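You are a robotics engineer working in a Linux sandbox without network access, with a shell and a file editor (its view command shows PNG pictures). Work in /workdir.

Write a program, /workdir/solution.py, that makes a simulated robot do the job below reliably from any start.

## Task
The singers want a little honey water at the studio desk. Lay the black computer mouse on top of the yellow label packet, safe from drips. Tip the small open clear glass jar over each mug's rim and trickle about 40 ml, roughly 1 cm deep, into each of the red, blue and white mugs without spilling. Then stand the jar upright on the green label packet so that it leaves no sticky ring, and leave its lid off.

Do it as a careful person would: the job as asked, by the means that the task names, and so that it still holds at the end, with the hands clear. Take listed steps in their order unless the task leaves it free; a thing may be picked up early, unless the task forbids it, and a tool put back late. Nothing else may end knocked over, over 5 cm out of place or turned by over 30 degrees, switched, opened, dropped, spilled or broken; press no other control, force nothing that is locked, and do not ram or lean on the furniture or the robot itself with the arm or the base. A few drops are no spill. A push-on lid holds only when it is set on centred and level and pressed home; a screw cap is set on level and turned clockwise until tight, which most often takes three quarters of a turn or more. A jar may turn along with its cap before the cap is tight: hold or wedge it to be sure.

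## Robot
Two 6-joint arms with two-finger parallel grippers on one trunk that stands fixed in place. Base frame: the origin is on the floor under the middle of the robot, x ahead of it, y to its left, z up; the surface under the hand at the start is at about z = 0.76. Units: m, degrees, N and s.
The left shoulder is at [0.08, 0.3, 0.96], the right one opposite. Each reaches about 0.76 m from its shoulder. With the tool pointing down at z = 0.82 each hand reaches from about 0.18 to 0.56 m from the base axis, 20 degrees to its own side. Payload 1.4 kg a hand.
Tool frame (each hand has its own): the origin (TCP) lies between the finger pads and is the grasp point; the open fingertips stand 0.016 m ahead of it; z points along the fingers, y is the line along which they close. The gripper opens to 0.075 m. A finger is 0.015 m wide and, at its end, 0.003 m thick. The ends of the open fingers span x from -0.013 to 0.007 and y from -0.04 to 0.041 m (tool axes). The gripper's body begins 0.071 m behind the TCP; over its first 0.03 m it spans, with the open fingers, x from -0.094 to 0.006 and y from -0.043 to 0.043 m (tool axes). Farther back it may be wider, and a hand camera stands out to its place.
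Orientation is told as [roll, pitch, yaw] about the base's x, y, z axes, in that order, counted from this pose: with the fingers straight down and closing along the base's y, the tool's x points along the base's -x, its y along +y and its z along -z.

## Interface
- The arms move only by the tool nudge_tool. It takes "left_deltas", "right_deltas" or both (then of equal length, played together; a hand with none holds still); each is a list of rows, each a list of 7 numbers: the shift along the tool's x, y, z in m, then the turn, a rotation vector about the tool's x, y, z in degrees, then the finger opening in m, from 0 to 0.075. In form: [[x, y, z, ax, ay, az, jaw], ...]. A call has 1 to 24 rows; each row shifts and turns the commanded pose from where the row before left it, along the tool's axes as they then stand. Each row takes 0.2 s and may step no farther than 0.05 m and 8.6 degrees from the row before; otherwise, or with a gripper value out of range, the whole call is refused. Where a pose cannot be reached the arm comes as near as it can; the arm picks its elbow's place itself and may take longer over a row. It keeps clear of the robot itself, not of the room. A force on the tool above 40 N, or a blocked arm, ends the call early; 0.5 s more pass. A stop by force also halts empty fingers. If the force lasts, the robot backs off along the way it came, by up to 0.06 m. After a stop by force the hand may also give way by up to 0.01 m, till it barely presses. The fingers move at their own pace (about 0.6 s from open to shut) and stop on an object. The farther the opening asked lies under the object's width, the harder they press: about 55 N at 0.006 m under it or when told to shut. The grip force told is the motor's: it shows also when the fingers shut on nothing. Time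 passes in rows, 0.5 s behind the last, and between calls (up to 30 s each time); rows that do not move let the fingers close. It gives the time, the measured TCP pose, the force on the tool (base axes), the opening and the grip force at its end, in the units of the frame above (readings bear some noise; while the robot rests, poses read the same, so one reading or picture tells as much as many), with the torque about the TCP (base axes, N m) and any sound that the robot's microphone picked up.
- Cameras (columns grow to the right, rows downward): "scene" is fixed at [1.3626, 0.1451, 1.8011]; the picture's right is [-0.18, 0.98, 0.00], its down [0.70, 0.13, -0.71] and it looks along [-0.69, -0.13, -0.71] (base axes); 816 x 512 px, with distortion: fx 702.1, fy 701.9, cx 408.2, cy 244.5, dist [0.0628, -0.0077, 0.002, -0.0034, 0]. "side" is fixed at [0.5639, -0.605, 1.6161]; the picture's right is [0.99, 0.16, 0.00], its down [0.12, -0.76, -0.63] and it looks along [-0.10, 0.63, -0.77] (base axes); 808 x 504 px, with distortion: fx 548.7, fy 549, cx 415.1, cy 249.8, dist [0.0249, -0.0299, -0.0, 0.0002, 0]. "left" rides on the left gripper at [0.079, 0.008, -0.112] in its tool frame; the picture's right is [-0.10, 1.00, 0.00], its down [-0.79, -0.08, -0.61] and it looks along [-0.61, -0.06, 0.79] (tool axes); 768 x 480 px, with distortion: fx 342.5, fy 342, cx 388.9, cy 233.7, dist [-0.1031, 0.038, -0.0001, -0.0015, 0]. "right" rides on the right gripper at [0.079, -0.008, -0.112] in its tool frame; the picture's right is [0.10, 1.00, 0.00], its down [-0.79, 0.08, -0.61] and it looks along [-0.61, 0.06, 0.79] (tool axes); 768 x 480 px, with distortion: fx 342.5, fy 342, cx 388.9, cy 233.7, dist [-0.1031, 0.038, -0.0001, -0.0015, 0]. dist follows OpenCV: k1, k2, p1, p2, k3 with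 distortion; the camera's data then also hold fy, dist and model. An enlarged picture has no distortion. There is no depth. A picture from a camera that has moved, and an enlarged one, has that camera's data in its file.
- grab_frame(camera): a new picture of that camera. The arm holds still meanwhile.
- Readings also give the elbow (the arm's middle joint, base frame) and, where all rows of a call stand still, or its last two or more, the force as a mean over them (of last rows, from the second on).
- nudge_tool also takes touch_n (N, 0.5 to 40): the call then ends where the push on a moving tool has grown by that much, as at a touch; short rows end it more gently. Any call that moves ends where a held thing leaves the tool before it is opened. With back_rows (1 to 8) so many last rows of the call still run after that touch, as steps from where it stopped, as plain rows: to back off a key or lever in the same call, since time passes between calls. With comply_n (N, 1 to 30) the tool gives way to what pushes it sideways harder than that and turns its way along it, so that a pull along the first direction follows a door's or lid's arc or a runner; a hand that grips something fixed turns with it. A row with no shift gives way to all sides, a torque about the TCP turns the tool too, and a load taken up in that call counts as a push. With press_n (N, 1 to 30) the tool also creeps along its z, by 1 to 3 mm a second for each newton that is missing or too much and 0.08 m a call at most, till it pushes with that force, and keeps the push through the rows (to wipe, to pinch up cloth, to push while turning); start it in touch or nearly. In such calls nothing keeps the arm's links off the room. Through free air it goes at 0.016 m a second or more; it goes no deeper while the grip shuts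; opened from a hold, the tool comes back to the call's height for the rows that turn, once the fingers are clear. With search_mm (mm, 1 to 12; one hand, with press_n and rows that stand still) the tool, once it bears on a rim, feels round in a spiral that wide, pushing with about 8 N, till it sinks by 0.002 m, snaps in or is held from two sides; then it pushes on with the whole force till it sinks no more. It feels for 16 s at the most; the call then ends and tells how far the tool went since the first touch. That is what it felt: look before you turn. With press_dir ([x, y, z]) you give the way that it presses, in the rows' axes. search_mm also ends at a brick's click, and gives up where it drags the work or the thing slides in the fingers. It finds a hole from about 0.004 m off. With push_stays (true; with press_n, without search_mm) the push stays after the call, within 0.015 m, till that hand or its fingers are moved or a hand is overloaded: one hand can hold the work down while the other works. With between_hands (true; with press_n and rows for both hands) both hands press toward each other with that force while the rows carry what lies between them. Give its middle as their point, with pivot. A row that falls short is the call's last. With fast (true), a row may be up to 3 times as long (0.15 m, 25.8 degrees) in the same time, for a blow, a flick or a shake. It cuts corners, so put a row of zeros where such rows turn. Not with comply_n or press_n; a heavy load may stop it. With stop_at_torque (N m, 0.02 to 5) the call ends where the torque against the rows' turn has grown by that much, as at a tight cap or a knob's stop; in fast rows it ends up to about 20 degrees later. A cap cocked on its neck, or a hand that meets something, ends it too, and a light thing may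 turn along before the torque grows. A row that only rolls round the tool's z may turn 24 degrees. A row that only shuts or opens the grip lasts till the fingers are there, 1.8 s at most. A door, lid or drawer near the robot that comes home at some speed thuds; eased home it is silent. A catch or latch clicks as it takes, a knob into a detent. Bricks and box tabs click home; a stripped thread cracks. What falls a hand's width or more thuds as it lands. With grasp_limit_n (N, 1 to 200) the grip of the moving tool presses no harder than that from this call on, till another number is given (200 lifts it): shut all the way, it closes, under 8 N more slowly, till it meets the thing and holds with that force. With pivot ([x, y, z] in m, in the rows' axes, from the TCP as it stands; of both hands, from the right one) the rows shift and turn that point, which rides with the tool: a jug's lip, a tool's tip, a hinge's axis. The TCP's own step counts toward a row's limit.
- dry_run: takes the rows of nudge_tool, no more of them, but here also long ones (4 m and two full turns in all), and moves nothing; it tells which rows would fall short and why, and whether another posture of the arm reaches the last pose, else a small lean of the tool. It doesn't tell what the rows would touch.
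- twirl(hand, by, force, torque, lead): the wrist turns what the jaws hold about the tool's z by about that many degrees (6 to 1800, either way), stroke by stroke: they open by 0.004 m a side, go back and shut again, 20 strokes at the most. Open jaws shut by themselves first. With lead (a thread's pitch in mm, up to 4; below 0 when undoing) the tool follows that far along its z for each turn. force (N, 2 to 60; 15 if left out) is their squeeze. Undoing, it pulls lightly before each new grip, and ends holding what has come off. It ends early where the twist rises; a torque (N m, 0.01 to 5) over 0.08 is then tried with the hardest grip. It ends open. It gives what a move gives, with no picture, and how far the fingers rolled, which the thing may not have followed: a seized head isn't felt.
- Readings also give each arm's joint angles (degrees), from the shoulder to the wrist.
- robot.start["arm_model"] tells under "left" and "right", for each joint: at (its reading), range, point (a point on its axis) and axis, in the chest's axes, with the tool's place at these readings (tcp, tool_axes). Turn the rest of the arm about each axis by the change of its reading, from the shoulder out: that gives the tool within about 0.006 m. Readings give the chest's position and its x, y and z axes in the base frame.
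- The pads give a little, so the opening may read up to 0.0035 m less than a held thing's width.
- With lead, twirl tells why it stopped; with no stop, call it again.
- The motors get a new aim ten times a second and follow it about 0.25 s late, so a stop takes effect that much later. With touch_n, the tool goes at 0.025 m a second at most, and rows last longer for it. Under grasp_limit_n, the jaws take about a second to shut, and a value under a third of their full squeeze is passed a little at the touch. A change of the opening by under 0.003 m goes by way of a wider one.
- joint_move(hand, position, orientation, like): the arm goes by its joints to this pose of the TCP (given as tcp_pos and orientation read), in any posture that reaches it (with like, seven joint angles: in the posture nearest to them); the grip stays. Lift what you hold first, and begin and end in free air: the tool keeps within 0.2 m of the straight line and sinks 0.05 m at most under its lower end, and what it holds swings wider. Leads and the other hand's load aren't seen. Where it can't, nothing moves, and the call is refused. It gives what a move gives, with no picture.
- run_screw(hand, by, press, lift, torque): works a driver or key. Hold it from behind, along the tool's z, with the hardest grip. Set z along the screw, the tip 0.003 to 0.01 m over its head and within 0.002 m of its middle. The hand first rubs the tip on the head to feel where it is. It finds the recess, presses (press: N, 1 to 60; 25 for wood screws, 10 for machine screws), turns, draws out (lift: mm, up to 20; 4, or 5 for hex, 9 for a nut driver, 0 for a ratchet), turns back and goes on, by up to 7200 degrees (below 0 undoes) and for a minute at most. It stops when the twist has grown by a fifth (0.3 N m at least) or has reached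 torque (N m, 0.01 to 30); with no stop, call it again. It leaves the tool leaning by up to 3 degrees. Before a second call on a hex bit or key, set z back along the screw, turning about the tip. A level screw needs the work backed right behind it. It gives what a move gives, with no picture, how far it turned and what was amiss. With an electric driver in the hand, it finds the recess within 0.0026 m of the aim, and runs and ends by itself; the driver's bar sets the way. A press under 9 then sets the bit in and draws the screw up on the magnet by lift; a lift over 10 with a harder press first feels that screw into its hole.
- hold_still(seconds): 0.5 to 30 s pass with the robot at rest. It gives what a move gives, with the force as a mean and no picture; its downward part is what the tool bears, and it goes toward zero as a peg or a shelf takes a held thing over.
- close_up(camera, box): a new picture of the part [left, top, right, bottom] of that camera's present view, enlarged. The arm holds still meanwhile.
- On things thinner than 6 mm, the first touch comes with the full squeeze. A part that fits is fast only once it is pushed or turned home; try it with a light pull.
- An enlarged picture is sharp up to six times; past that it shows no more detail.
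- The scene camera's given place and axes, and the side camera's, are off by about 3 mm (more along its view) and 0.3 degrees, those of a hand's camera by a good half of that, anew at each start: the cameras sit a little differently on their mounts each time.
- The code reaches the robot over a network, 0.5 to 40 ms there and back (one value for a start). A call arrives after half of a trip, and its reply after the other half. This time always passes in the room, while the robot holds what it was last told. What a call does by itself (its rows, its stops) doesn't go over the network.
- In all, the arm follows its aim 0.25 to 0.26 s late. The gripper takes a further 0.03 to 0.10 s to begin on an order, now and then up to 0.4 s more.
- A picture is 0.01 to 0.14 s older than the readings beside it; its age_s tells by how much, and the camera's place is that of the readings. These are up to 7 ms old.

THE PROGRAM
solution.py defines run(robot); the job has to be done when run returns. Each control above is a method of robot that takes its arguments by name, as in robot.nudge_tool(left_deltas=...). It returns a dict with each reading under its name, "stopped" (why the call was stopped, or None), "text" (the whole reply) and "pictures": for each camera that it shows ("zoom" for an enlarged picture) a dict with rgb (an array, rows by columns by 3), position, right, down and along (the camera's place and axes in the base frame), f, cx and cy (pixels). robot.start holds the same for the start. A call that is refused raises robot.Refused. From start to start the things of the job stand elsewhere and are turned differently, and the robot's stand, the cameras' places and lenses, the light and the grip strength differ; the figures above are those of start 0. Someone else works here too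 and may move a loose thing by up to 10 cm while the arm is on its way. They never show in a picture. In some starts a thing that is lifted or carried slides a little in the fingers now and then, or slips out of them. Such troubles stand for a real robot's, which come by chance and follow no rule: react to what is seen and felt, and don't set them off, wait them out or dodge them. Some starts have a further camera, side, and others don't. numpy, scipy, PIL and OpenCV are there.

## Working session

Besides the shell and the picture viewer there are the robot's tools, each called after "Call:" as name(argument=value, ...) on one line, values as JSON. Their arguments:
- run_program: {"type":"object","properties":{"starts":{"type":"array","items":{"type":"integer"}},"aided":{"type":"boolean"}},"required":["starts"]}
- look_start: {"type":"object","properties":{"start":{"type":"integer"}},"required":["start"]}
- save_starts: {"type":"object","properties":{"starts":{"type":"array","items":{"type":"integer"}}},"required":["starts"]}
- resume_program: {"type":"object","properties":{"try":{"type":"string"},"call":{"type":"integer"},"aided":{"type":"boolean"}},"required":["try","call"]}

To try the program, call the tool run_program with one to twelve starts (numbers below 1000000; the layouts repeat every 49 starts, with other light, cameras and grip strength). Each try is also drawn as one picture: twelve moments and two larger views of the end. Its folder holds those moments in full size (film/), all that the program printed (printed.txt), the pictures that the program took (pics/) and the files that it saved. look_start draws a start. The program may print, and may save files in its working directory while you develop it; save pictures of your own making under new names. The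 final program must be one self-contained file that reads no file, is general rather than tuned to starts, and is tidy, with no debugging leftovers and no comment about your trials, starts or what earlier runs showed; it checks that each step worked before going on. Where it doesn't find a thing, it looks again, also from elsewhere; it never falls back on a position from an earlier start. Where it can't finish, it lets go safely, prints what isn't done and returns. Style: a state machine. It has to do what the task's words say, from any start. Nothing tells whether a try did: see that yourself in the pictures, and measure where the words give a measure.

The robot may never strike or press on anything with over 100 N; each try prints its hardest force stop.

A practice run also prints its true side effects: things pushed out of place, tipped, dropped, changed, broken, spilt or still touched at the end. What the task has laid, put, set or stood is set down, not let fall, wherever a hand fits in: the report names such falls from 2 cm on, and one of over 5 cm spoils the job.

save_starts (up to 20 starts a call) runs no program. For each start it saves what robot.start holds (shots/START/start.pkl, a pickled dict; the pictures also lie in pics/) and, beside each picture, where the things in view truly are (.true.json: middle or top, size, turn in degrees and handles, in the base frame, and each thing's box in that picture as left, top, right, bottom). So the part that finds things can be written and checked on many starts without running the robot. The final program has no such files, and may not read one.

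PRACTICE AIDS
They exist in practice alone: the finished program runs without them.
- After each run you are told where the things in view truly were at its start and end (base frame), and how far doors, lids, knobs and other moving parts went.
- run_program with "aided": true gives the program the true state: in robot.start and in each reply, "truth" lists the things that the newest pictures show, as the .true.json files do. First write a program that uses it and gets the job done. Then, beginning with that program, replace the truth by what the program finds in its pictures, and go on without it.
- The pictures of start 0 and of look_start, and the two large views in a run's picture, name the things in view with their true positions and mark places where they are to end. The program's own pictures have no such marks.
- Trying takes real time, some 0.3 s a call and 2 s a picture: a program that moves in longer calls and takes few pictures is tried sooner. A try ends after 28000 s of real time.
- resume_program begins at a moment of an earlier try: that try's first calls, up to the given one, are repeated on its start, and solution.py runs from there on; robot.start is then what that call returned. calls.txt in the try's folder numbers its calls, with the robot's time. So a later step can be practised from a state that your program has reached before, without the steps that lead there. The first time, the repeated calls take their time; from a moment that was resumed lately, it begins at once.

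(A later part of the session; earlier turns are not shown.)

View /workdir/out/m1.png

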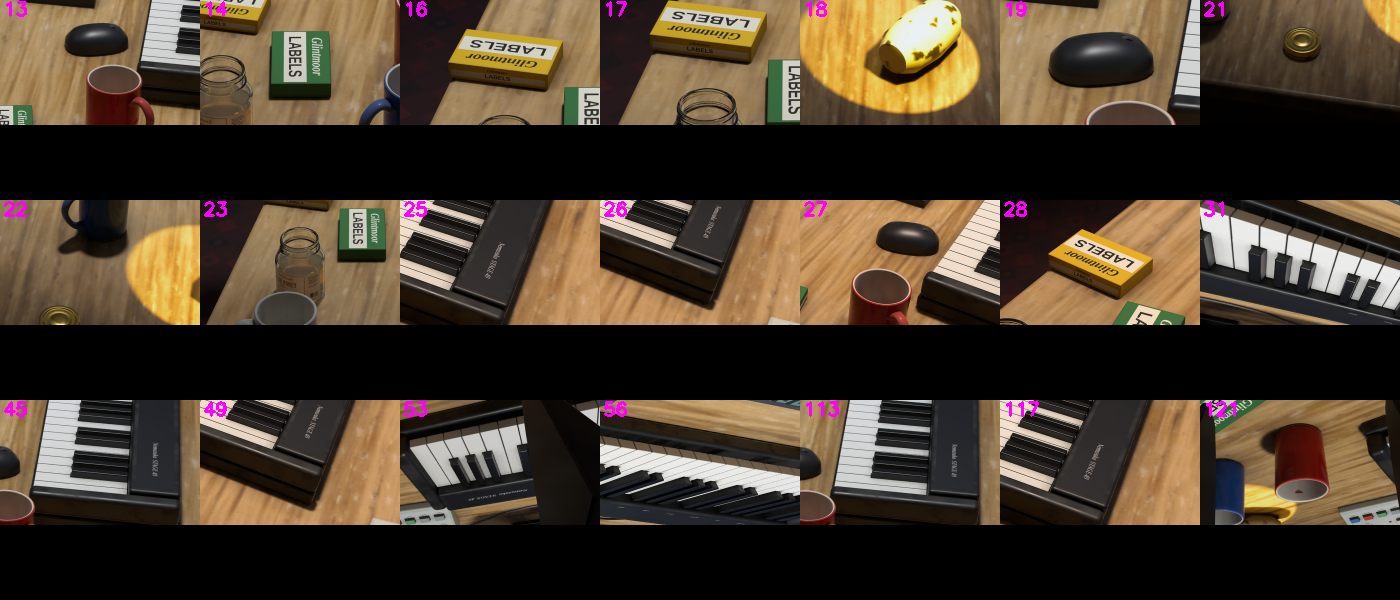

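```bash
cd /workdir && wc -l src/*.py && cat src/d_world.py
```

```text
   65 src/_head.py
  151 src/a_geometry.py
  246 src/b_shapes.py
  115 src/c_view.py
  429 src/d_world.py
   80 src/e_arm.py
  196 src/f_plan.py
  366 src/g_job.py
 1648 total
# ----------------------------------------------------------------------------------------------
# The estimate: one Kalman filter holds the things' places and the errors of cameras and arms.
# ----------------------------------------------------------------------------------------------

def read_pose(reply, hand):
    pose = shift(*reply[hand + "_tcp_pos"])
    pose[:3, :3] = Rotation.from_euler("xyz", reply[hand + "_orientation"], degrees=True).as_matrix()
    return pose @ spin(Y, np.pi)


class Belief:
    """A normal distribution over named groups of six numbers."""

    def __init__(self, keys):
        self.slots = {key: slice(6 * k, 6 * k + 6) for k, key in enumerate(keys)}
        self.mean = np.zeros(6 * len(keys))
        self.cov = np.zeros((len(self.mean),) * 2)

    def __getitem__(self, key):
        return self.mean[self.slots[key]]

    def loosen(self, key, spread, keep=1.0):
        """Keep a share of what is known of a group, and add new doubt."""
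        slot = self.slots[key]
        share = np.ones(len(self.mean))
        share[slot] = keep
        self.mean = self.mean * share
        self.cov = self.cov * np.outer(share, share)
        self.cov[slot, slot] += np.diag(np.square(spread))

    def slopes(self, pose_of, keys):
        """How a pose shifts and turns, about the base's origin, with each of the numbers."""
        undo, slopes = inverse(pose_of()), np.zeros((6, len(self.mean)))
        for index in np.r_[tuple(self.slots[key] for key in keys)]:
            self.mean[index] += 1e-6
            change = pose_of() @ undo
            self.mean[index] -= 1e-6
            slopes[:, index] = change[[0, 1, 2, 2, 0, 1], [3, 3, 3, 1, 2, 0]] / 1e-6
        return slopes


# An outline as it should show in a view. slopes: the thing's move against the camera for each
# number of the belief; flow: the pixels' move for each part of that; noise: the model's own error.
Sighting = namedtuple("Sighting", "name pixels normals skin flow slopes noise scale share roughness")


class World:
    def __init__(self, start):
        self.cameras = list(start["pictures"])
        self.fixed = [camera for camera in self.cameras if camera not in HANDS]
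        self.lenses = {camera: View(camera, picture) for camera, picture in start["pictures"].items()}
        self.chains = {hand: Chain(start["arm_model"][hand], np.array(start["chest position"])) for hand in HANDS}
        self.belief = Belief([*SHAPES, *[("mount", camera) for camera in self.cameras],
                              *[(error, hand) for hand in HANDS for error in ARM_ERRORS]])
        self.mounts, self.joints, self.openings = {}, {}, {}
        self.anchors, self.holders = {}, {}
        self.handles, self.redness = {}, {}
        self.weights, self.load_points = dict.fromkeys(HANDS, 0.0), dict.fromkeys(HANDS, np.zeros(3))
        for camera, picture in start["pictures"].items():
            self.mounts[camera] = camera_pose(picture)
            if camera in HANDS:
                self.mounts[camera] = inverse(read_pose(start, camera)) @ self.mounts[camera]
            self.belief.loosen(("mount", camera), HAND_MOUNT_ERROR if camera in HANDS else FIXED_MOUNT_ERROR)
        for hand in HANDS:
            for error, spread in ARM_ERRORS.items():
                self.belief.loosen((error, hand), spread)
        self.take_readings(start)

    def take_readings(self, reply):
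        for hand in HANDS:
            joints = self.chains[hand].solve(read_pose(reply, hand))[0]
            keep = np.exp(-np.linalg.norm(joints - self.joints.get(hand, joints)) / PLAY_TRAVEL)
            self.belief.loosen(("play", hand), ARM_ERRORS["play"] * np.sqrt(1 - keep ** 2), keep)
            self.joints[hand], self.openings[hand] = joints, reply[hand + "_opening"]

    # Where everything is believed to be.

    def torques(self, hand, joints):
        """What the thing in a hand adds to the load on each joint."""
        return self.weights[hand] * self.chains[hand].levers(joints, self.load_points[hand])

    def joint_errors(self, hand, joints):
        belief = self.belief
        return belief["offset", hand] + belief["play", hand] + belief["flex", hand] * self.torques(hand, joints)

    def tool(self, hand):
        return self.chains[hand].tool(self.joints[hand] + self.joint_errors(hand, self.joints[hand]))

    def eye(self, camera):
        mount = self.mounts[camera] @ from_step(self.belief["mount", camera])
        return self.tool(camera) @ mount if camera in HANDS else mount

    def pose(self, name):
        if name in HANDS:
            return self.tool(name)
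        if self.holders[name]:
            return self.tool(self.holders[name]) @ from_step(self.belief[name]) @ self.anchors[name]
        return self.anchors[name] @ from_step(self.belief[name])

    def distance(self, name, points):
        """How far points (base frame) are from a thing."""
        pose = self.pose(name)
        if name in MUGS:
            pose = pose @ MUG.handle_turns[np.argmax(self.handles[name])]
        return SHAPES[name].distance(carry(inverse(pose), points))

    def standing(self):
        return [name for name in self.anchors if not self.holders[name]]

    def held(self, hand):
        return next((name for name in self.anchors if self.holders[name] == hand), None)

    def grip(self, name):
        """The pose of the tool in the frame of the thing that it holds."""
        return inverse(self.pose(name)) @ self.tool(self.holders[name])

    def mug(self, colour):
        return sorted(MUGS, key=lambda name: np.mean(self.redness[name]))[("blue", "white", "red").index(colour)]

    def goal(self, name):
        """The middle of the top of the packet on which a thing is to end."""
        return self.pose(GOALS[name]) @ shift(z=PACKET.height)

    def at_goal(self, name):
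        if not {name, GOALS[name]} <= set(self.standing()):
            return False
        return bool(np.all(np.abs(inverse(self.goal(name)) @ self.pose(name))[:3, 3] < [0.024, 0.012, 0.006]))

    def put(self, name, pose, spread):
        """Start afresh with a thing that stands upright, about so far from this pose."""
        turn_spread = 8 * DEG if len(SHAPES[name].turns) > 1 else 0
        self.anchors[name], self.holders[name] = shift(*pose[:3, 3]) @ spin(Z, bearing(pose[:3, 0])), None
        self.belief.loosen(name, [spread, spread, 0.0003, 0.001, 0.001, turn_spread], keep=0)
        self.handles[name], self.redness[name] = np.zeros(len(MUG.handle_turns)), [0.0]

    def attach(self, name, hand, in_tool):
        """Start afresh with a thing that rides in a hand."""
        self.anchors[name], self.holders[name] = in_tool, hand
        self.belief.loosen(name, IN_GRIP * np.repeat([0.002, 1.2 * DEG], 3), keep=0)
        self.load_points[hand] = (in_tool @ shift(z=SHAPES[name].balance))[:3, 3]

    def forget(self, name):
        self.anchors.pop(name, None)

    # What a camera should see.

    def hidden(self, view, points, own=None):
        """Which points (base frame) the view misses: out of the picture, or behind a thing or an arm."""
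        eye = self.eye(view.camera)
        local = carry(inverse(eye), points)
        pixels = view.project(local)
        hidden = ~view.covers(pixels) | (local[:, 2] < 0.03)
        if own in HANDS:
            return hidden
        lengths = np.linalg.norm(local, axis=1)[:, None]
        rays = unit(eye[:3, 3] - points)
        probes = points[:, None] + rays[:, None] * np.minimum(np.arange(0.002, 0.3, 0.008), lengths)[..., None]
        for name in self.anchors:
            if name != own:
                hidden |= self.distance(name, probes).min(1) < 0.002
        for hand in HANDS:
            if hand == view.camera:
                mask = np.zeros(view.rgb.shape[:2], np.uint8)
                for piece in GRIPPER.pieces(self.openings[hand]):
                    hull = cv2.convexHull(np.int32(view.project(carry(inverse(eye) @ self.tool(hand), piece))))
                    cv2.fillConvexPoly(mask, hull, 1)
                    cv2.polylines(mask, [hull], True, 1, round(view.focal[0] / 35))
                hidden |= sample(mask, pixels[None])[0] > 0
            else:
                centres, radii = self.arm_balls(hand, self.tool(hand), self.openings[hand])
                offsets = centres - points[:, None]
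                along = np.clip(np.einsum("pbc,pc->pb", offsets, rays), 0, lengths)
                hidden |= (np.linalg.norm(offsets - along[..., None] * rays[:, None], axis=2) < radii + 0.01).any(1)
        return hidden

    def arm_balls(self, hand, tools, opening):
        """Centres and radii of balls that fill the hand and the arm's links at these tool poses."""
        chain, balls = self.chains[hand], GRIPPER.balls(opening)
        frames = chain.frames(chain.solve(tools)[0])
        centres = [carry(tools, balls[:, :3])] + [carry(f, link[:, :3]) for f, link in zip(frames, LINK_BALLS)]
        return np.concatenate(centres, axis=-2), np.vstack([balls, *LINK_BALLS])[:, 3]

    def sightings(self, view, names):
        def arm_keys(hand):
            return [(error, hand) for error in ARM_ERRORS if hand in HANDS]

        camera, found = view.camera, []
        eye = self.eye(camera)
        undo = inverse(eye)
        eye_slopes = self.belief.slopes(lambda: self.eye(camera), [("mount", camera), *arm_keys(camera)])
        for name in names:
            pose = self.pose(name)
            seen_from = (inverse(pose) @ eye)[:3, 3]
            if name in HANDS:
                (points, tangents), keys, roughness = GRIPPER.outline(self.openings[name]), arm_keys(name), 0.5
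                skin = points
            else:
                (points, tangents), skin = SHAPES[name].outline(seen_from), SHAPES[name].skin(seen_from)
                keys, roughness = [name, *arm_keys(self.holders[name])], 2.0 if name == "mouse" else 1.0
            shown = ~self.hidden(view, carry(pose, points), name)
            if shown.sum() < 16 or shown.mean() < 0.2:
                continue
            points, tangents = carry(pose, points[shown]), tangents[shown] @ (undo @ pose)[:3, :3].T
            pixels, normals = view.trace(carry(undo, points), tangents)
            middle = points.mean(0)
            moves = [*np.eye(3), *[np.cross(axis, points - middle) for axis in np.eye(3)]]
            flow = np.stack([view.project(carry(undo, points + 1e-5 * m)) - pixels for m in moves], -1) / 1e-5
            slopes = self.belief.slopes(lambda: self.pose(name), keys) - eye_slopes
            slopes[:3] += np.cross(slopes[3:].T, middle).T
            ray = middle - eye[:3, 3]
            scale = view.focal[0] / np.linalg.norm(ray)
            noise = np.diag([0.0003 ** 2 + (0.3 / scale) ** 2] * 3 + [(0.5 * DEG) ** 2] * 3)
            noise[:3, :3] += np.outer(ray, ray) * (0.008 + 0.3 / (0.08 * scale)) ** 2
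            found.append(Sighting(name, pixels, normals, view.project(carry(undo @ pose, skin)), flow, slopes,
                                  noise * roughness ** 2, scale, shown.mean(), max(roughness, 1.0)))
        return found

    def doubt(self, sighting):
        """How the middle of a sighting moves with the belief, and its covariance in pixels."""
        slopes = sighting.flow.mean(0) @ sighting.slopes
        return slopes, slopes @ self.belief.cov @ slopes.T + np.eye(2) * max(1.0, 0.001 * sighting.scale) ** 2

    # Fitting the belief to a picture.

    def snap(self, view, name):
        """Pull the belief to the best match of one outline within its range of doubt."""
        for sighting in self.sightings(view, [name]):
            slopes, doubt = self.doubt(sighting)
            blur = int(np.clip(round(0.002 * sighting.scale), 1, 6))
            shifts = np.stack(grid(*[np.arange(-r, r, max(0.7 * blur, r / 35))
                                     for r in 3.5 * np.sqrt(np.diag(doubt))]), 1)
            oddness = np.einsum("hi,ij,hj->h", shifts, np.linalg.inv(doubt), shifts)
            score = (view.match_outline(sighting.pixels + shifts[:, None], sighting.normals, blur)
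                     + 0.15 * view.match_colour(sighting.skin + shifts[:, None], SKINS[name]) - 0.004 * oddness)
            gain = self.belief.cov @ slopes.T @ np.linalg.inv(doubt)
            if score.max() > 0.25:
                self.belief.mean = self.belief.mean + gain @ shifts[np.argmax(score)]
                self.belief.cov = self.belief.cov - gain @ doubt @ gain.T

    def refine(self, view, names, mean, cov, reaches=(0.006, 0.003, 0.0015)):
        """Update the prior (mean, cov) by the edges near the outlines; gives each outline's share of hits."""
        belief, support = self.belief, {}
        belief.cov = cov
        for reach in reaches:
            seen = self.sightings(view, names)
            if not seen:
                belief.mean, belief.cov = mean, cov
                return {}
            slopes = np.vstack([s.slopes for s in seen])
            doubt = slopes @ cov @ slopes.T + block_diag(*[s.noise for s in seen])
            firmness, expected = np.linalg.inv(doubt), slopes @ (mean - belief.mean)
            edges = [view.edges(s.pixels, s.normals, max(4.0, 1.5 * reach * s.scale)) for s in seen]
            flows = [np.einsum("pc,pcm->pm", s.normals, s.flow) for s in seen]
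            moves = np.zeros(len(slopes))
            for width in np.geomspace(0.6 * reach, 0.3 * reach, 6):
                weights, pulls = [], []
                for s, (offsets, strengths), flow, move in zip(seen, edges, flows, moves.reshape(-1, 6)):
                    sigma = max(0.8, width * s.scale, 0.0004 * s.roughness * s.scale)
                    chances = strengths * np.exp(-0.5 * ((offsets - (flow @ move)[:, None]) / sigma) ** 2)
                    total = chances.sum(1)
                    weight = 1 / ((total + 0.2) * (2 * max(0.8, 0.0005 * s.scale)) ** 2)
                    weights.append(flow.T @ (flow * (weight * total)[:, None]))
                    pulls.append(flow.T @ (weight * (chances * offsets).sum(1)))
                    support[s.name] = float(np.mean(total > 0.04))
                information = block_diag(*weights)
                moves = np.linalg.solve(firmness + information, firmness @ expected + np.concatenate(pulls))
            belief.mean = mean + cov @ slopes.T @ firmness @ (moves - expected)
        clarity = np.linalg.solve(np.eye(len(doubt)) + information @ doubt, information)
        learnt = cov @ slopes.T @ clarity @ slopes @ cov
        belief.cov = cov - (learnt + learnt.T) / 2

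        # A thing that fits only when it is shifted far along the desk is not where it was.
        for k, s in enumerate(seen):
            level = slice(6 * k, 6 * k + 2)
            spread = np.linalg.inv(clarity[level, level] + np.eye(2))
            offset = spread @ (firmness @ (moves - expected))[level]
            if s.name in self.standing() and offset @ np.linalg.solve(spread + 0.002 ** 2 * np.eye(2), offset) > 20:
                support[s.name] = 0.0
        return {s.name: support[s.name] for s in seen}

    def observe(self, view, names):
        """Learn from a picture. Tells how well each thing shows in it (0 to 1), where it can tell."""
        def accepted(support):
            return [name for name in support if support[name] > SHAPES[name].least_support]

        belief = self.belief
        seen = sorted(self.sightings(view, names), key=lambda s: (s.name in GOALS) * 0.4 - s.share)
        if not seen:
            return {}
        names = [s.name for s in seen]
        mean, priors, trials = belief.mean.copy(), [belief.cov.copy()], []
        if view.camera in HANDS and len(names) > 1:
            belief.loosen(("play", view.camera), 3 * ARM_ERRORS["play"])
            priors.append(belief.cov)
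        for first, widened in zip(*grid(range(min(len(names), 4)), range(len(priors)))):
            belief.mean, belief.cov = mean.copy(), priors[widened]
            for name in names[first:] + names[:first]:
                self.snap(view, name)
            support = self.refine(view, names, mean, priors[widened])
            trials.append((sum(support.values()) - 0.4 * widened, support, belief.mean, priors[widened]))
            if len(accepted(support)) >= min(len(names), 3):
                break
        _, support, belief.mean, cov = max(trials, key=lambda trial: trial[0])
        support.update(self.refine(view, accepted(support), mean, cov, (0.003, 0.0015)))
        for name in set(accepted(support)) & set(MUGS):
            self.weigh_handle(view, name)
            self.weigh_colour(view, name)
        return {s.name: support.get(s.name, 0) for s in seen if s.name in accepted(support) or s.share > 0.6}

    def observe_fingers(self, view):
        self.refine(view, [view.camera], self.belief.mean.copy(), self.belief.cov)

    def weigh_handle(self, view, name):
        """Add what a picture says for and against each direction of a mug's handle."""
        local = inverse(self.eye(view.camera)) @ self.pose(name)
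        blur = int(np.clip(round(0.002 * view.focal[0] / np.linalg.norm(local[:3, 3])), 2, 8))
        outlines = [[carry(turn, part) for part in MUG.handle_outline(inverse(local @ turn)[:3, 3])]
                    for turn in MUG.handle_turns]
        points, tangents = join(*outlines)
        pixels, normals = view.trace(carry(local, points), tangents @ local[:3, :3].T)
        votes = view.agreement(pixels[None], normals, blur)[0] - 0.06
        votes[self.hidden(view, carry(self.pose(name), points), name)] = 0
        directions = np.repeat(np.arange(len(outlines)), [len(outline[0]) for outline in outlines])
        self.handles[name] += np.bincount(directions, votes, len(outlines))

    def weigh_colour(self, view, name):
        local = inverse(self.eye(view.camera)) @ self.pose(name)
        points = MUG.glaze(inverse(local)[:3, 3])
        points = points[~self.hidden(view, carry(self.pose(name), points), name)]
        if len(points):
            pixels = view.project(carry(local, points))[None]
            self.redness[name].append((view.match_colour(pixels, "red") - view.match_colour(pixels, "blue"))[0])

    def sees_into(self, camera, mug):
        """Whether a camera has a free view down to the bottom of a mug."""
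        eye = (inverse(self.pose(mug)) @ self.eye(camera))[:3, 3]
        foot = MUG.far_wall(eye)[0]
        exits = foot + (eye - foot) * (MUG.height - foot[0, 2]) / (eye[2] - foot[0, 2])
        return (np.linalg.norm(exits[:, :2], axis=1).max() < 0.034
                and not self.hidden(self.lenses[camera], carry(self.pose(mug), exits), mug).any())

    def shows_waterline(self, view, mug):
        local = inverse(self.eye(view.camera)) @ self.pose(mug)
        wall = sample(view.tones(0.7), view.project(carry(local, MUG.far_wall(inverse(local)[:3, 3]))))
        steps = np.median(wall[4:] - wall[:-4], axis=1)
        return np.linalg.norm(steps - np.median(steps, axis=0), axis=1).max() > 0.06

    def follow_slide(self, view):
        """Fit the held jar anew, and tell whether it has moved between the pads.

        The hand's own camera shows a shift well; a turn shows only from afar."""
        belief, hand = self.belief, self.holders["jar"]
        before = self.anchors["jar"], belief.mean, belief.cov
        now, trials = inverse(self.grip("jar")), []
        if view.camera == hand:
            guesses, spread = now @ shift(z=-np.arange(0, 0.022, 0.004)), np.repeat([0.004, 0], 3)
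        else:
            guesses, spread = spin(Y, np.arange(-18, 19, 6) * DEG) @ now, np.repeat([0, 5 * DEG], 3)
        for guess in guesses:
            self.anchors["jar"], belief.mean, belief.cov = guess, *before[1:]
            belief.loosen("jar", IN_GRIP * spread, keep=0)
            mean, cov = belief.mean, belief.cov
            if view.camera != hand:
                self.snap(view, "jar")
            support = self.refine(view, ["jar"], mean, cov).get("jar", 0)
            trials.append((support, apart(inverse(now), self.grip("jar"), 0.003, 4 * DEG), inverse(self.grip("jar"))))
        self.anchors["jar"], belief.mean, belief.cov = before
        support, change, in_tool = max(trials, key=lambda trial: trial[0] - 0.02 * trial[1])
        slid = support > JAR.least_support and change > 1
        if slid:
            self.attach("jar", hand, in_tool)
        return slid

    # Searching the desk.

    def clutter(self, views):
        """The places on the desk that none of the views shows as bare wood."""
        cells = np.stack(np.meshgrid(np.arange(0, 1, 0.005), np.arange(-0.8, 0.8, 0.005), [DESK_Z]), -1)[:, :, 0]
        bare = np.zeros(cells.shape[:2])
        for view in views:
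            pixels = view.project(carry(inverse(self.eye(view.camera)), cells))
            wood = (sample(view.tint("wood"), pixels) > 0.5) & view.covers(pixels)
            warmth = sample(view.tones(0.7), pixels) @ [1, 0, -1]
            if wood.any():
                bare[wood & (warmth > 0.7 * np.median(warmth[wood]))] = 1
        return cells[cv2.blur(bare, (3, 3)) < 0.5]

    def search(self, view, name, count):
        """The free places at which the view best shows such a thing, as (score, pose)."""
        shape, colour, undo = SHAPES[name], SKINS[name], inverse(self.eye(view.camera))

        def pixels_at(spots, points):
            return view.project(np.float32(carry(undo, spots))[:, None] + np.float32(points @ undo[:3, :3].T))

        spots = np.stack(grid(np.arange(0.05, 0.92, 0.004), np.arange(-0.68, 0.72, 0.004), [DESK_Z]), 1)
        spots = spots[(np.hypot(spots[:, 0], spots[:, 1]) > 0.22) & (np.hypot(spots[:, 0], spots[:, 1]) < 0.94)]
        for other in self.standing():
            gaps = self.distance(other, spots + [0, 0, 0.01])
            if SHAPES[other] is PACKET and name in GOALS:
                spots[gaps < 0, 2] += PACKET.height
            elif not (shape is PACKET and other in GOALS):
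                spots = spots[np.linalg.norm(spots[:, :2] - self.pose(other)[:2, 3], axis=1) > 0.062]
        spots = spots[view.covers(pixels_at(spots, np.array([[0, 0, shape.height / 2]]))[:, 0])]
        tiles = np.floor(spots[:, :2] / 0.06) @ [1000, 1] + spots[:, 2]
        found = []
        for tile in np.unique(tiles):
            here = spots[tiles == tile]
            tinted = view.match_colour(pixels_at(here, arc(0.025, 0.9 * shape.height, spacing=0.012)[0]), colour)
            on_desk = view.match_colour(pixels_at(here, arc(0.085, 0, spacing=0.035)[0]), "wood")
            here = here[(on_desk > 0.15) & (tinted >= shape.least_tint)]
            if len(here) == 0:
                continue
            middle = shift(*here.mean(0))
            blur = int(np.clip(round(0.003 * view.focal[0] / (undo @ middle)[2, 3]), 2, 6))
            for turn in spin(Z, shape.turns):
                local = undo @ middle @ turn
                eye = inverse(local)[:3, 3]
                points, tangents = shape.outline(eye)
                normals = view.trace(carry(local, points), tangents @ local[:3, :3].T)[1]
                score = (view.match_outline(pixels_at(here, carry(turn, points)), normals, blur)
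                         + shape.tint_weight * view.match_colour(pixels_at(here, carry(turn, shape.skin(eye))), colour))
                found.append((score.max() / (1 + shape.tint_weight), shift(*here[np.argmax(score)]) @ turn))
        best = []
        for score, pose in sorted(found, key=lambda hit: -hit[0]):
            if len(best) < count and all(np.linalg.norm((pose - other)[:3, 3]) > 0.04 for _, other in best):
                best.append((score, pose))
        return best
```

```bash
cd /workdir && cat src/c_view.py && cat dev/t8.py
```

```text
# ----------------------------------------------------------------------------------------------
# Pictures
# ----------------------------------------------------------------------------------------------

def camera_pose(picture):
    pose = shift(*picture["position"])
    axes = np.stack([picture["right"], picture["down"], picture["along"]], 1)
    pose[:3, :3] = Rotation.from_matrix(axes).as_matrix()
    return pose


def sample(image, pixels):
    """Interpolated values of an image at pixels given as rows by columns by (u, v)."""
    pixels = np.ascontiguousarray(pixels, np.float32)
    return cv2.remap(image, pixels, None, cv2.INTER_LINEAR, borderMode=cv2.BORDER_REPLICATE)


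def ramp(value, low, high):
    return np.clip((value - low) / (high - low), 0, 1)


# Colours by log(red / green), log(green / blue) and log(green).
TINTS = {
    "red": lambda a, b, light: ramp(a, 0.35, 0.6),
    "blue": lambda a, b, light: ramp(-b, 0.12, 0.3),
    "green": lambda a, b, light: ramp(-a, 0.12, 0.3) * ramp(b, 0.1, 0.22),
    "yellow": lambda a, b, light: ramp(b, 0.45, 0.7) * ramp(-a, -0.45, -0.3),
    "white": lambda a, b, light: ramp(-abs(b), -0.22, -0.1) * ramp(-abs(a), -0.35, -0.2) * ramp(light, 3.2, 3.6),
    "black": lambda a, b, light: ramp(-abs(b), -0.22, -0.1) * ramp(-abs(a), -0.25, -0.12) * ramp(-light, -4.8, -4.4),
    "wood": lambda a, b, light: ramp(b, 0.1, 0.2) * ramp(a, 0.03, 0.09) * ramp(-a, -0.5, -0.35),
}


class View:
    """One picture with its lens. Points are given in the camera's frame."""

    def __init__(self, camera, picture):
        self.camera = camera
        self.rgb = np.asarray(picture["rgb"], np.float32)
        self.size = np.array(self.rgb.shape[1::-1])
        self.focal = np.array([picture["f"], picture.get("fy", picture["f"])])
        self.centre = np.array([picture["cx"], picture["cy"]]) - 0.5
        self.distortion = picture.get("dist", np.zeros(5))
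        self.blurred, self.grains, self.tints = {}, {}, {}

    def project(self, points):
        k1, k2, p1, p2, k3 = self.distortion
        depth = np.maximum(points[..., 2], 1e-3)
        x, y = np.clip(points[..., 0] / depth, -9, 9), np.clip(points[..., 1] / depth, -9, 9)
        r2 = np.minimum(x * x + y * y, 2.5)
        gain = 1 + r2 * (k1 + r2 * (k2 + r2 * k3))
        u = x * gain + 2 * p1 * x * y + p2 * (r2 + 2 * x * x)
        v = y * gain + 2 * p2 * x * y + p1 * (r2 + 2 * y * y)
        return np.stack([u, v], -1) * self.focal + self.centre

    def covers(self, pixels, margin=3):
        return np.all((pixels > margin) & (pixels < self.size - 1 - margin), axis=-1)

    def trace(self, points, tangents):
        """Pixels of outline points, and the outline's normals there."""
        pixels = self.project(points)
        along = unit(self.project(points + 1e-4 * tangents) - pixels)
        return pixels, along[..., ::-1] * [1, -1]

    def tones(self, blur):
        """The blurred picture on a logarithmic scale, where contrast doesn't depend on the light."""
        if blur not in self.blurred:
            self.blurred[blur] = np.log(cv2.GaussianBlur(self.rgb, (0, 0), blur) + 12)
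        return self.blurred[blur]

    def edges(self, pixels, normals, reach):
        """Offsets and strengths (0 to 1) of the edges within reach along each normal."""
        blur = 0.7 if reach < 10 else 1.4
        offsets = np.arange(-reach - 2 * blur, reach + 2.1 * blur, blur)
        line = pixels[:, None] + offsets[:, None] * normals[:, None]
        along = blur * (normals[:, ::-1] * [-1, 1])[:, None]
        strips = [sample(self.tones(blur), line + k * along) for k in (-1.5, 0, 1.5)]
        strip = np.mean(strips, axis=0)
        slope = np.linalg.norm(strip[:, 2:] - strip[:, :-2], axis=2)
        askew = np.linalg.norm(strips[2] - strips[0], axis=2)[:, 2:-2] / 1.5
        before, here, after = slope[:, :-2], slope[:, 1:-1], slope[:, 2:]
        noise = np.maximum(askew, np.median(askew, axis=1, keepdims=True))
        peak = (here > before) & (here >= after) & (here > 0.04) & (here > 2 * noise)
        vertex = np.clip(0.5 * (after - before) / np.maximum(2 * here - before - after, 1e-6), -1, 1)
        return offsets[2:-2] + blur * vertex, peak * here ** 2 / (here ** 2 + 0.2 ** 2)

    def grain(self, blur):
        """How clearly edges run at each pixel, as a vector at twice the angle of their normal."""
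        if blur not in self.grains:
            tones = self.tones(0.7 if blur < 3 else 1.4)
            du, dv = (cv2.Scharr(tones, cv2.CV_32F, *order) / 16 for order in ((1, 0), (0, 1)))
            uu, vv, uv = (du * du).sum(2), (dv * dv).sum(2), (du * dv).sum(2)
            grain = np.dstack([uu - vv, 2 * uv]) / (uu + vv + 0.15 ** 2)[..., None]
            self.grains[blur] = cv2.GaussianBlur(grain, (0, 0), blur / 2)
        return self.grains[blur]

    def tint(self, colour):
        """How well each pixel has the named colour, from 0 to 1."""
        if colour not in self.tints:
            red, green, blue = cv2.split(self.tones(0.7))
            self.tints[colour] = np.float32(TINTS[colour](red - green, green - blue, green))
        return self.tints[colour]

    def agreement(self, pixels, normals, blur):
        """For rows of an outline's pixels, how well the picture's edges follow it at each, from -1 to 1."""
        doubled = np.stack([normals[:, 0] ** 2 - normals[:, 1] ** 2, 2 * normals[:, 0] * normals[:, 1]], 1)
        return np.einsum("hpc,pc->hp", sample(self.grain(blur), pixels), doubled) * self.covers(pixels)

    def match_outline(self, pixels, normals, blur):
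        return self.agreement(pixels, normals, blur).mean(1)

    def match_colour(self, pixels, colour):
        return (sample(self.tint(colour), pixels) * self.covers(pixels)).mean(1)


from lib import *
K=dict(zip(SHAPES,['red','blue','white','green','yellow','mouse','jar']))
for s in eval(sys.argv[1]):
    st=pickle.load(open(f'shots/{s}/start.pkl','rb')); tr=truth(s); t=time.time()
    for cam in [c for c in st['pictures'] if c not in HANDS][:1]:
        w=World(st); v=w.lenses[cam]; o=f'{s} {cam} '; got={}
        for n in SHAPES:
            F=w.search(v,n,3); hit=None
            for r,(sc,p) in enumerate(F):
                for k in (['red','blue','white'] if n in MUGS else [K[n]]):
                    if hit is None and np.linalg.norm(p[:2,3]-tr[k]['xy'])<.03: hit=r,k,p
            if hit:
                r,k,p=hit; w.put(n,p,.015); got[n]=k
                dy=wrap(bearing(p[:3,0])-tr[k]['yaw']*DEG)/DEG
                if n=='mouse': dy=(dy+90)%180-90
                o+=f'{k[0]}{"!"*r}{F[r][0]*100:.0f}'+(f'/{F[1][0]*100:.0f}' if len(F)>1 and r==0 and n not in MUGS[:2] else '')+(f'({dy:.0f})' if len(SHAPES[n].turns)>1 else '')+' '
                if n in MUGS: w.weigh_colour(v,n); o=o[:-1]+f'[{w.redness[n]:.1f}] '
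            else: o+=f'MISS-{n.split()[0]}{[round(f[0]*100) for f in F]} '
        print(o,'%.0fs'%(time.time()-t),flush=True)
```

```bash
cd /workdir && cat src/g_job.py
```

```text
# ----------------------------------------------------------------------------------------------
# Looking
# ----------------------------------------------------------------------------------------------

class Eyes:
    """Takes the pictures that keep the estimate up to date."""

    def __init__(self, robot, world):
        self.robot, self.world = robot, world
        self.clutter = None

    def view(self, camera):
        return View(camera, self.robot.grab_frame(camera=camera)["pictures"][camera])

    def zoom(self, camera, name):
        """An enlarged view of a thing, or None where it is hidden from the camera."""
        lens = self.world.lenses[camera]
        for sighting in self.world.sightings(lens, [name]):
            margin = 0.035 * sighting.scale
            corners = np.clip([sighting.pixels.min(0) - margin, sighting.pixels.max(0) + margin], 0, lens.size)
            reply = self.robot.close_up(camera=camera, box=corners.astype(int).ravel().tolist())
            return View(camera, reply["pictures"]["zoom"])
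        return None

    def inspect(self, camera, name):
        """Whether an enlarged view shows a thing where it is believed to be; None if it can't tell."""
        view = self.zoom(camera, name)
        support = view and self.world.observe(view, [name]).get(name)
        return None if support is None else support > SHAPES[name].least_support + 0.08

    def jar_slid(self, hand):
        world = self.world
        afar = next(filter(None, (self.zoom(camera, "jar") for camera in world.fixed)), None)
        slides = [world.follow_slide(view) for view in (afar, self.view(hand)) if view]
        if afar:
            world.observe(afar, ["jar"])
        return any(slides)

    def looks_dry(self, mug):
        """Whether fixed cameras see into a mug, and find no waterline there."""
        world = self.world
        views = [self.zoom(camera, mug) for camera in world.fixed if world.sees_into(camera, mug)]
        views = [view for view in views if view and world.observe(view, [mug]).get(mug, 0) > MUG.least_support]
        return bool(views) and not any(world.shows_waterline(view, mug) for view in views)

    def is_gone(self, name, suspected):
        """Ask the fixed cameras; where neither can tell, a suspicion stands."""
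        for camera in self.world.fixed:
            there = self.inspect(camera, name)
            if there:
                return False
            suspected = suspected or there is not None
        return suspected

    def review(self, hand, targets=()):
        """Look with a hand's camera, making sure of the targets. Forgets and tells what has left its place."""
        world = self.world
        support = world.observe(self.view(hand), world.standing())
        unsure = [name for name in world.standing()
                  if support.get(name, name not in targets) <= SHAPES[name].least_support]
        gone = [name for name in unsure if self.is_gone(name, name in support)]
        for name in gone:
            world.forget(name)
        return gone

    def watch(self, hand, *targets):
        gone = self.review(hand, targets)
        if gone:
            raise Setback("not where it was: " + ", ".join(gone))

    def overview(self):
        """Learn from the fixed cameras how they sit on their mounts, and where the desk is not free."""
        views = [self.view(camera) for camera in self.world.fixed]
        for view in views:
            self.world.observe(view, self.world.standing())
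        self.clutter = self.world.clutter(views)

    def missing(self):
        return [name for name in SHAPES if name not in self.world.anchors]

    def search(self, camera):
        """Look for the missing things, and keep those finds that an enlarged picture bears out."""
        view = self.view(camera)
        for name in self.missing():
            for _, pose in self.world.search(view, name, 3):
                self.world.put(name, pose, 0.015)
                if self.inspect(camera, name):
                    break
                self.world.forget(name)


# ----------------------------------------------------------------------------------------------
# The job
# ----------------------------------------------------------------------------------------------

class State(Enum):
    RISE = auto()
    SURVEY = auto()
    DECIDE = auto()
    TAKE = auto()
    POUR = auto()
    SET_DOWN = auto()
    RECOVER = auto()
    GIVE_UP = auto()
    END = auto()


class Job:
    """Each state's method does its step and names the next state, or raises a Setback."""

    def __init__(self, robot):
        self.robot = robot
        self.world = World(robot.start)
        self.planner = Planner(self.world)
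        self.eyes = Eyes(robot, self.world)
        self.arms = {hand: Arm(robot, self.world, hand) for hand in HANDS}
        self.served = dict.fromkeys(SERVING_ORDER, 0.0)  # ml, by the tilt that the jar has reached
        self.missed = []  # mugs that look dry though the jar has given their portion
        self.name, self.plan = None, Plan(hand=HANDS[0])  # the thing at work, and how it is handled
        self.round = []  # the colours to serve with that grip
        self.origin = None  # where the thing was taken up
        self.way_back = []  # the poses by which the hand came down

    def run(self):
        steps = {State.RISE: self.rise, State.SURVEY: self.survey, State.DECIDE: self.decide,
                 State.TAKE: self.take, State.POUR: self.pour, State.SET_DOWN: self.set_down,
                 State.RECOVER: self.recover, State.GIVE_UP: self.give_up}
        state, setbacks = State.RISE, 0
        while state is not State.END:
            try:
                state = steps[state]()
            except (Setback, self.robot.Refused) as trouble:
                print(f"{state.name}: {trouble}")
                setbacks += 1
                state = (State.RECOVER if setbacks <= MOST_SETBACKS else
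                         State.GIVE_UP if setbacks <= MOST_SETBACKS + 2 else State.END)
        print("Not done: " + "; ".join(self.undone()) if self.undone() else "The job is done.")

    @property
    def hand(self):
        return self.plan.hand

    @property
    def arm(self):
        return self.arms[self.hand]

    @property
    def content(self):
        return JAR.full - sum(self.served.values())

    def unserved(self):
        return [colour for colour in SERVING_ORDER if self.served[colour] < LEAST_PORTION]

    def undone(self):
        return ([f"the {name} is not on the {GOALS[name]}" for name in GOALS if not self.world.at_goal(name)]
                + [f"the {colour} mug lacks its portion" for colour in self.missed + self.unserved()])

    # The states.

    def rise(self):
        for hand, arm in self.arms.items():
            arm.slide(shift(z=0.07) @ self.world.tool(hand))
        return State.SURVEY

    def survey(self):
        """Check the known things and find the others, from as many lookouts as it takes."""
        for outward in LOOKOUTS:
            for hand in sorted(HANDS, key=lambda hand: hand != self.hand):
                self.arms[hand].travel(self.planner.lookout(hand, outward))
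                self.eyes.review(hand, GOALS if hand != self.hand else ())
            for camera in [*self.world.fixed, *HANDS]:
                if self.eyes.missing():
                    self.eyes.search(camera)
            if not self.eyes.missing():
                self.eyes.overview()
                return State.DECIDE
        print("Not found: " + ", ".join(self.eyes.missing()))
        return State.GIVE_UP

    def decide(self):
        world = self.world
        if world.held(self.hand):
            return State.POUR if set(self.round) & set(self.unserved()) else State.SET_DOWN
        if not world.at_goal("mouse"):
            name, plan = "mouse", self.planner.plan_mouse(self.eyes.clutter)
        elif self.unserved() or not world.at_goal("jar"):
            name, plan = "jar", self.planner.plan_jar([world.mug(colour) for colour in self.unserved()], self.content)
        else:
            return State.END
        if not np.isfinite(plan.cost):
            raise Setback(f"no way to handle the {name}")
        self.name, self.plan, self.round = name, plan, self.unserved()[:plan.count]
        return State.TAKE

    def take(self):
        world, hand, name, arm, shape = self.world, self.hand, self.name, self.arm, SHAPES[self.name]

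        def grasp(back=0.0, height=shape.touch):
            return shift(z=height) @ world.pose(name) @ self.plan.grip @ shift(z=-back)

        other = HANDS[hand == "left"]
        self.arms[other].travel(self.planner.lookout(other, PARKED))
        arm.travel(self.planner.lookout_for(hand, name))
        self.eyes.watch(hand, name)
        world.observe_fingers(self.eyes.view(hand))
        arm.travel(self.planner.raised(hand, grasp(BACK)))
        self.eyes.watch(hand, name)
        self.approach(lambda: grasp(BACK), 0.05, name)
        self.approach(grasp, 0.025, name)
        if shape.touch:
            arm.slide(grasp(height=-shape.touch), 0.003)

        self.origin, deviation = world.pose(name), to_step(inverse(world.tool(hand)) @ grasp(height=0))
        world.forget(name)
        arm.jaw = 0.0
        arm.stay()
        if not -0.007 < world.openings[hand] - shape.width < 0.003:
            raise Setback(f"the fingers missed the {name}")
        world.attach(name, hand, from_step(IN_GRIP * deviation) @ inverse(self.plan.grip))
        self.way_back = []
        arm.stay(shape.weight + (name == "jar") * NEWTON_PER_ML * self.content)
        self.lift()
        self.check_hold()
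        return State.DECIDE

    def pour(self):
        world, hand, arm, content = self.world, self.hand, self.arm, self.content
        colour = self.unserved()[0]
        mug = world.mug(colour)
        way = self.planner.pouring(hand, mug, world.grip("jar"), content)[1]

        def poses(tilts):
            return self.planner.pour_poses(hand, mug, world.grip("jar"), way, np.atleast_1d(tilts))[0]

        def grip_serves():
            grip = world.grip("jar")
            return grip[2, 3] < JAR.highest_grip and np.isfinite(self.planner.pour_costs(hand, mug, grip, content, way))

        if not grip_serves():
            self.round, self.plan = [], self.plan._replace(to_packet=False)
            raise Setback("the jar has to be gripped anew")
        arm.travel(poses(0)[0])
        self.eyes.watch(hand, mug)
        if self.check_hold():
            return State.POUR
        poise = JAR.brim_tilt(content) - POISE
        peak = JAR.brim_tilt(content - PORTION + self.served[colour]) + OVERSHOOT
        for tilts in np.split(np.linspace(0, poise, 17)[1:], 2):
            self.way_back.append(world.tool(hand))
            arm.follow(poses(tilts))
            self.eyes.watch(hand, mug)
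        if self.check_hold() and not grip_serves():
            raise Setback("the jar slid in the fingers")
        self.approach(lambda: poses(poise)[0], 0.025, mug, slack=2.5)

        tipping, righting = poses(poise + np.array(TIPPING) * (peak - poise)), poses(peak - RIGHTING)
        self.served[colour] = PORTION
        arm.follow(tipping, JAR.weight + NEWTON_PER_ML * self.content)
        self.served[colour] += self.content - JAR.capacity(lean_of(world.pose("jar")) - OVERSHOOT)
        arm.follow(righting)
        arm.follow(poses(np.linspace(peak - RIGHTING[-1], 0, 10)[1:]))
        self.way_back = []
        self.check_hold()
        if colour not in self.unserved() and self.eyes.looks_dry(mug):
            self.missed.append(colour)
            raise Setback(f"no honey water shows in the {colour} mug")
        return State.DECIDE

    def set_down(self):
        """Put the thing on its packet, or else back where it stood, to be gripped anew."""
        world, name = self.world, self.name
        if self.plan.to_packet:
            if not np.isfinite(self.planner.setting(self.hand, name, world.grip(name))[0]):
                self.plan = self.plan._replace(to_packet=False)
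                raise Setback(f"this grip doesn't bring the {name} to the {GOALS[name]}")
            self.leave(lambda: world.goal(name), GOALS[name])
            if not world.at_goal(name):
                raise Setback(f"the {name} didn't come to rest on the {GOALS[name]}")
        else:
            self.leave(lambda: self.origin)
        return State.SURVEY

    def recover(self):
        self.back_off()
        return State.DECIDE if self.world.held(self.hand) and not self.eyes.missing() else State.SURVEY

    def give_up(self):
        self.back_off()
        if self.world.held(self.hand):
            self.leave(lambda: self.origin)
        return State.END

    # Moves that several states share.

    def approach(self, goal, stride, *targets, slack=1.0):
        """Go to a pose that rests on what is seen, with a look after each stride."""
        world, hand = self.world, self.hand

        def miss():
            return np.max(np.abs(to_step(inverse(world.tool(hand)) @ goal())) / NEAR_ENOUGH)

        strides = int(np.ceil(apart(world.tool(hand), goal(), stride, 30 * DEG)))
        for left in [*range(strides, 0, -1), 1, 1]:
            if miss() > slack:
                self.way_back.append(world.tool(hand))
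                self.arm.slide(between(world.tool(hand), goal(), left)[0])
                self.eyes.watch(hand, *targets)
        if miss() > slack + 2:
            raise Setback("the hand didn't get to its place")

    def lift(self):
        world, name = self.world, self.world.held(self.hand)
        self.arm.slide(self.planner.raised(self.hand, world.tool(self.hand), name, name and world.grip(name)), 0.008)

    def check_hold(self):
        """Make sure that the thing is still in the hand. Tells whether it has slid there."""
        world, hand, grip = self.world, self.hand, self.world.grip(self.name)
        if world.openings[hand] < LEAST_HOLD:
            raise Setback(f"the {self.name} has left the fingers")
        if self.name != "jar":
            return False
        by_neck = world.openings[hand] < JAR.width - 0.01 and grip[2, 3] < JAR.neck - 0.012
        if by_neck:
            world.attach("jar", hand, inverse(shift(z=JAR.neck - grip[2, 3]) @ grip))
        return self.eyes.jar_slid(hand) or by_neck

    def leave(self, place, *targets):
        """Set the held thing down at a place, let go of it and draw the hand away."""
        world, hand, name, arm = self.world, self.hand, self.name, self.arm
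        cost, spot = self.planner.setting(hand, name, world.grip(name), place())
        if not np.isfinite(cost):
            raise Setback(f"no way to set the {name} down")

        def above(height):
            return shift(z=height) @ place() @ spot @ world.grip(name)

        arm.travel(self.planner.raised(hand, above(0), name, world.grip(name)))
        self.eyes.watch(hand, *targets)
        self.check_hold()
        self.approach(lambda: above(0.014), 0.05, *targets)
        self.check_hold()
        arm.slide(above(-0.002), 0.003)
        arm.follow([above(-0.003)] * 3, 0.0)
        pose = world.pose(name)
        pose[2, 3] = place()[2, 3]
        world.put(name, pose, 0.004)
        self.way_back = [world.tool(hand) @ shift(z=-BACK)]
        self.back_off()
        self.eyes.watch(hand, name)

    def back_off(self):
        """Open a hand that holds nothing, go back the way it came, and up to the height of travel."""
        world, hand, arm = self.world, self.hand, self.arm
        if world.held(hand) and world.openings[hand] < LEAST_HOLD:
            world.forget(world.held(hand))
        if not world.held(hand) and arm.jaw < OPEN:
            arm.jaw = OPEN
            arm.stay(0.0)
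        while self.way_back:
            arm.slide(self.way_back.pop(), 0.008)
        self.lift()


def run(robot):
    Job(robot).run()
```

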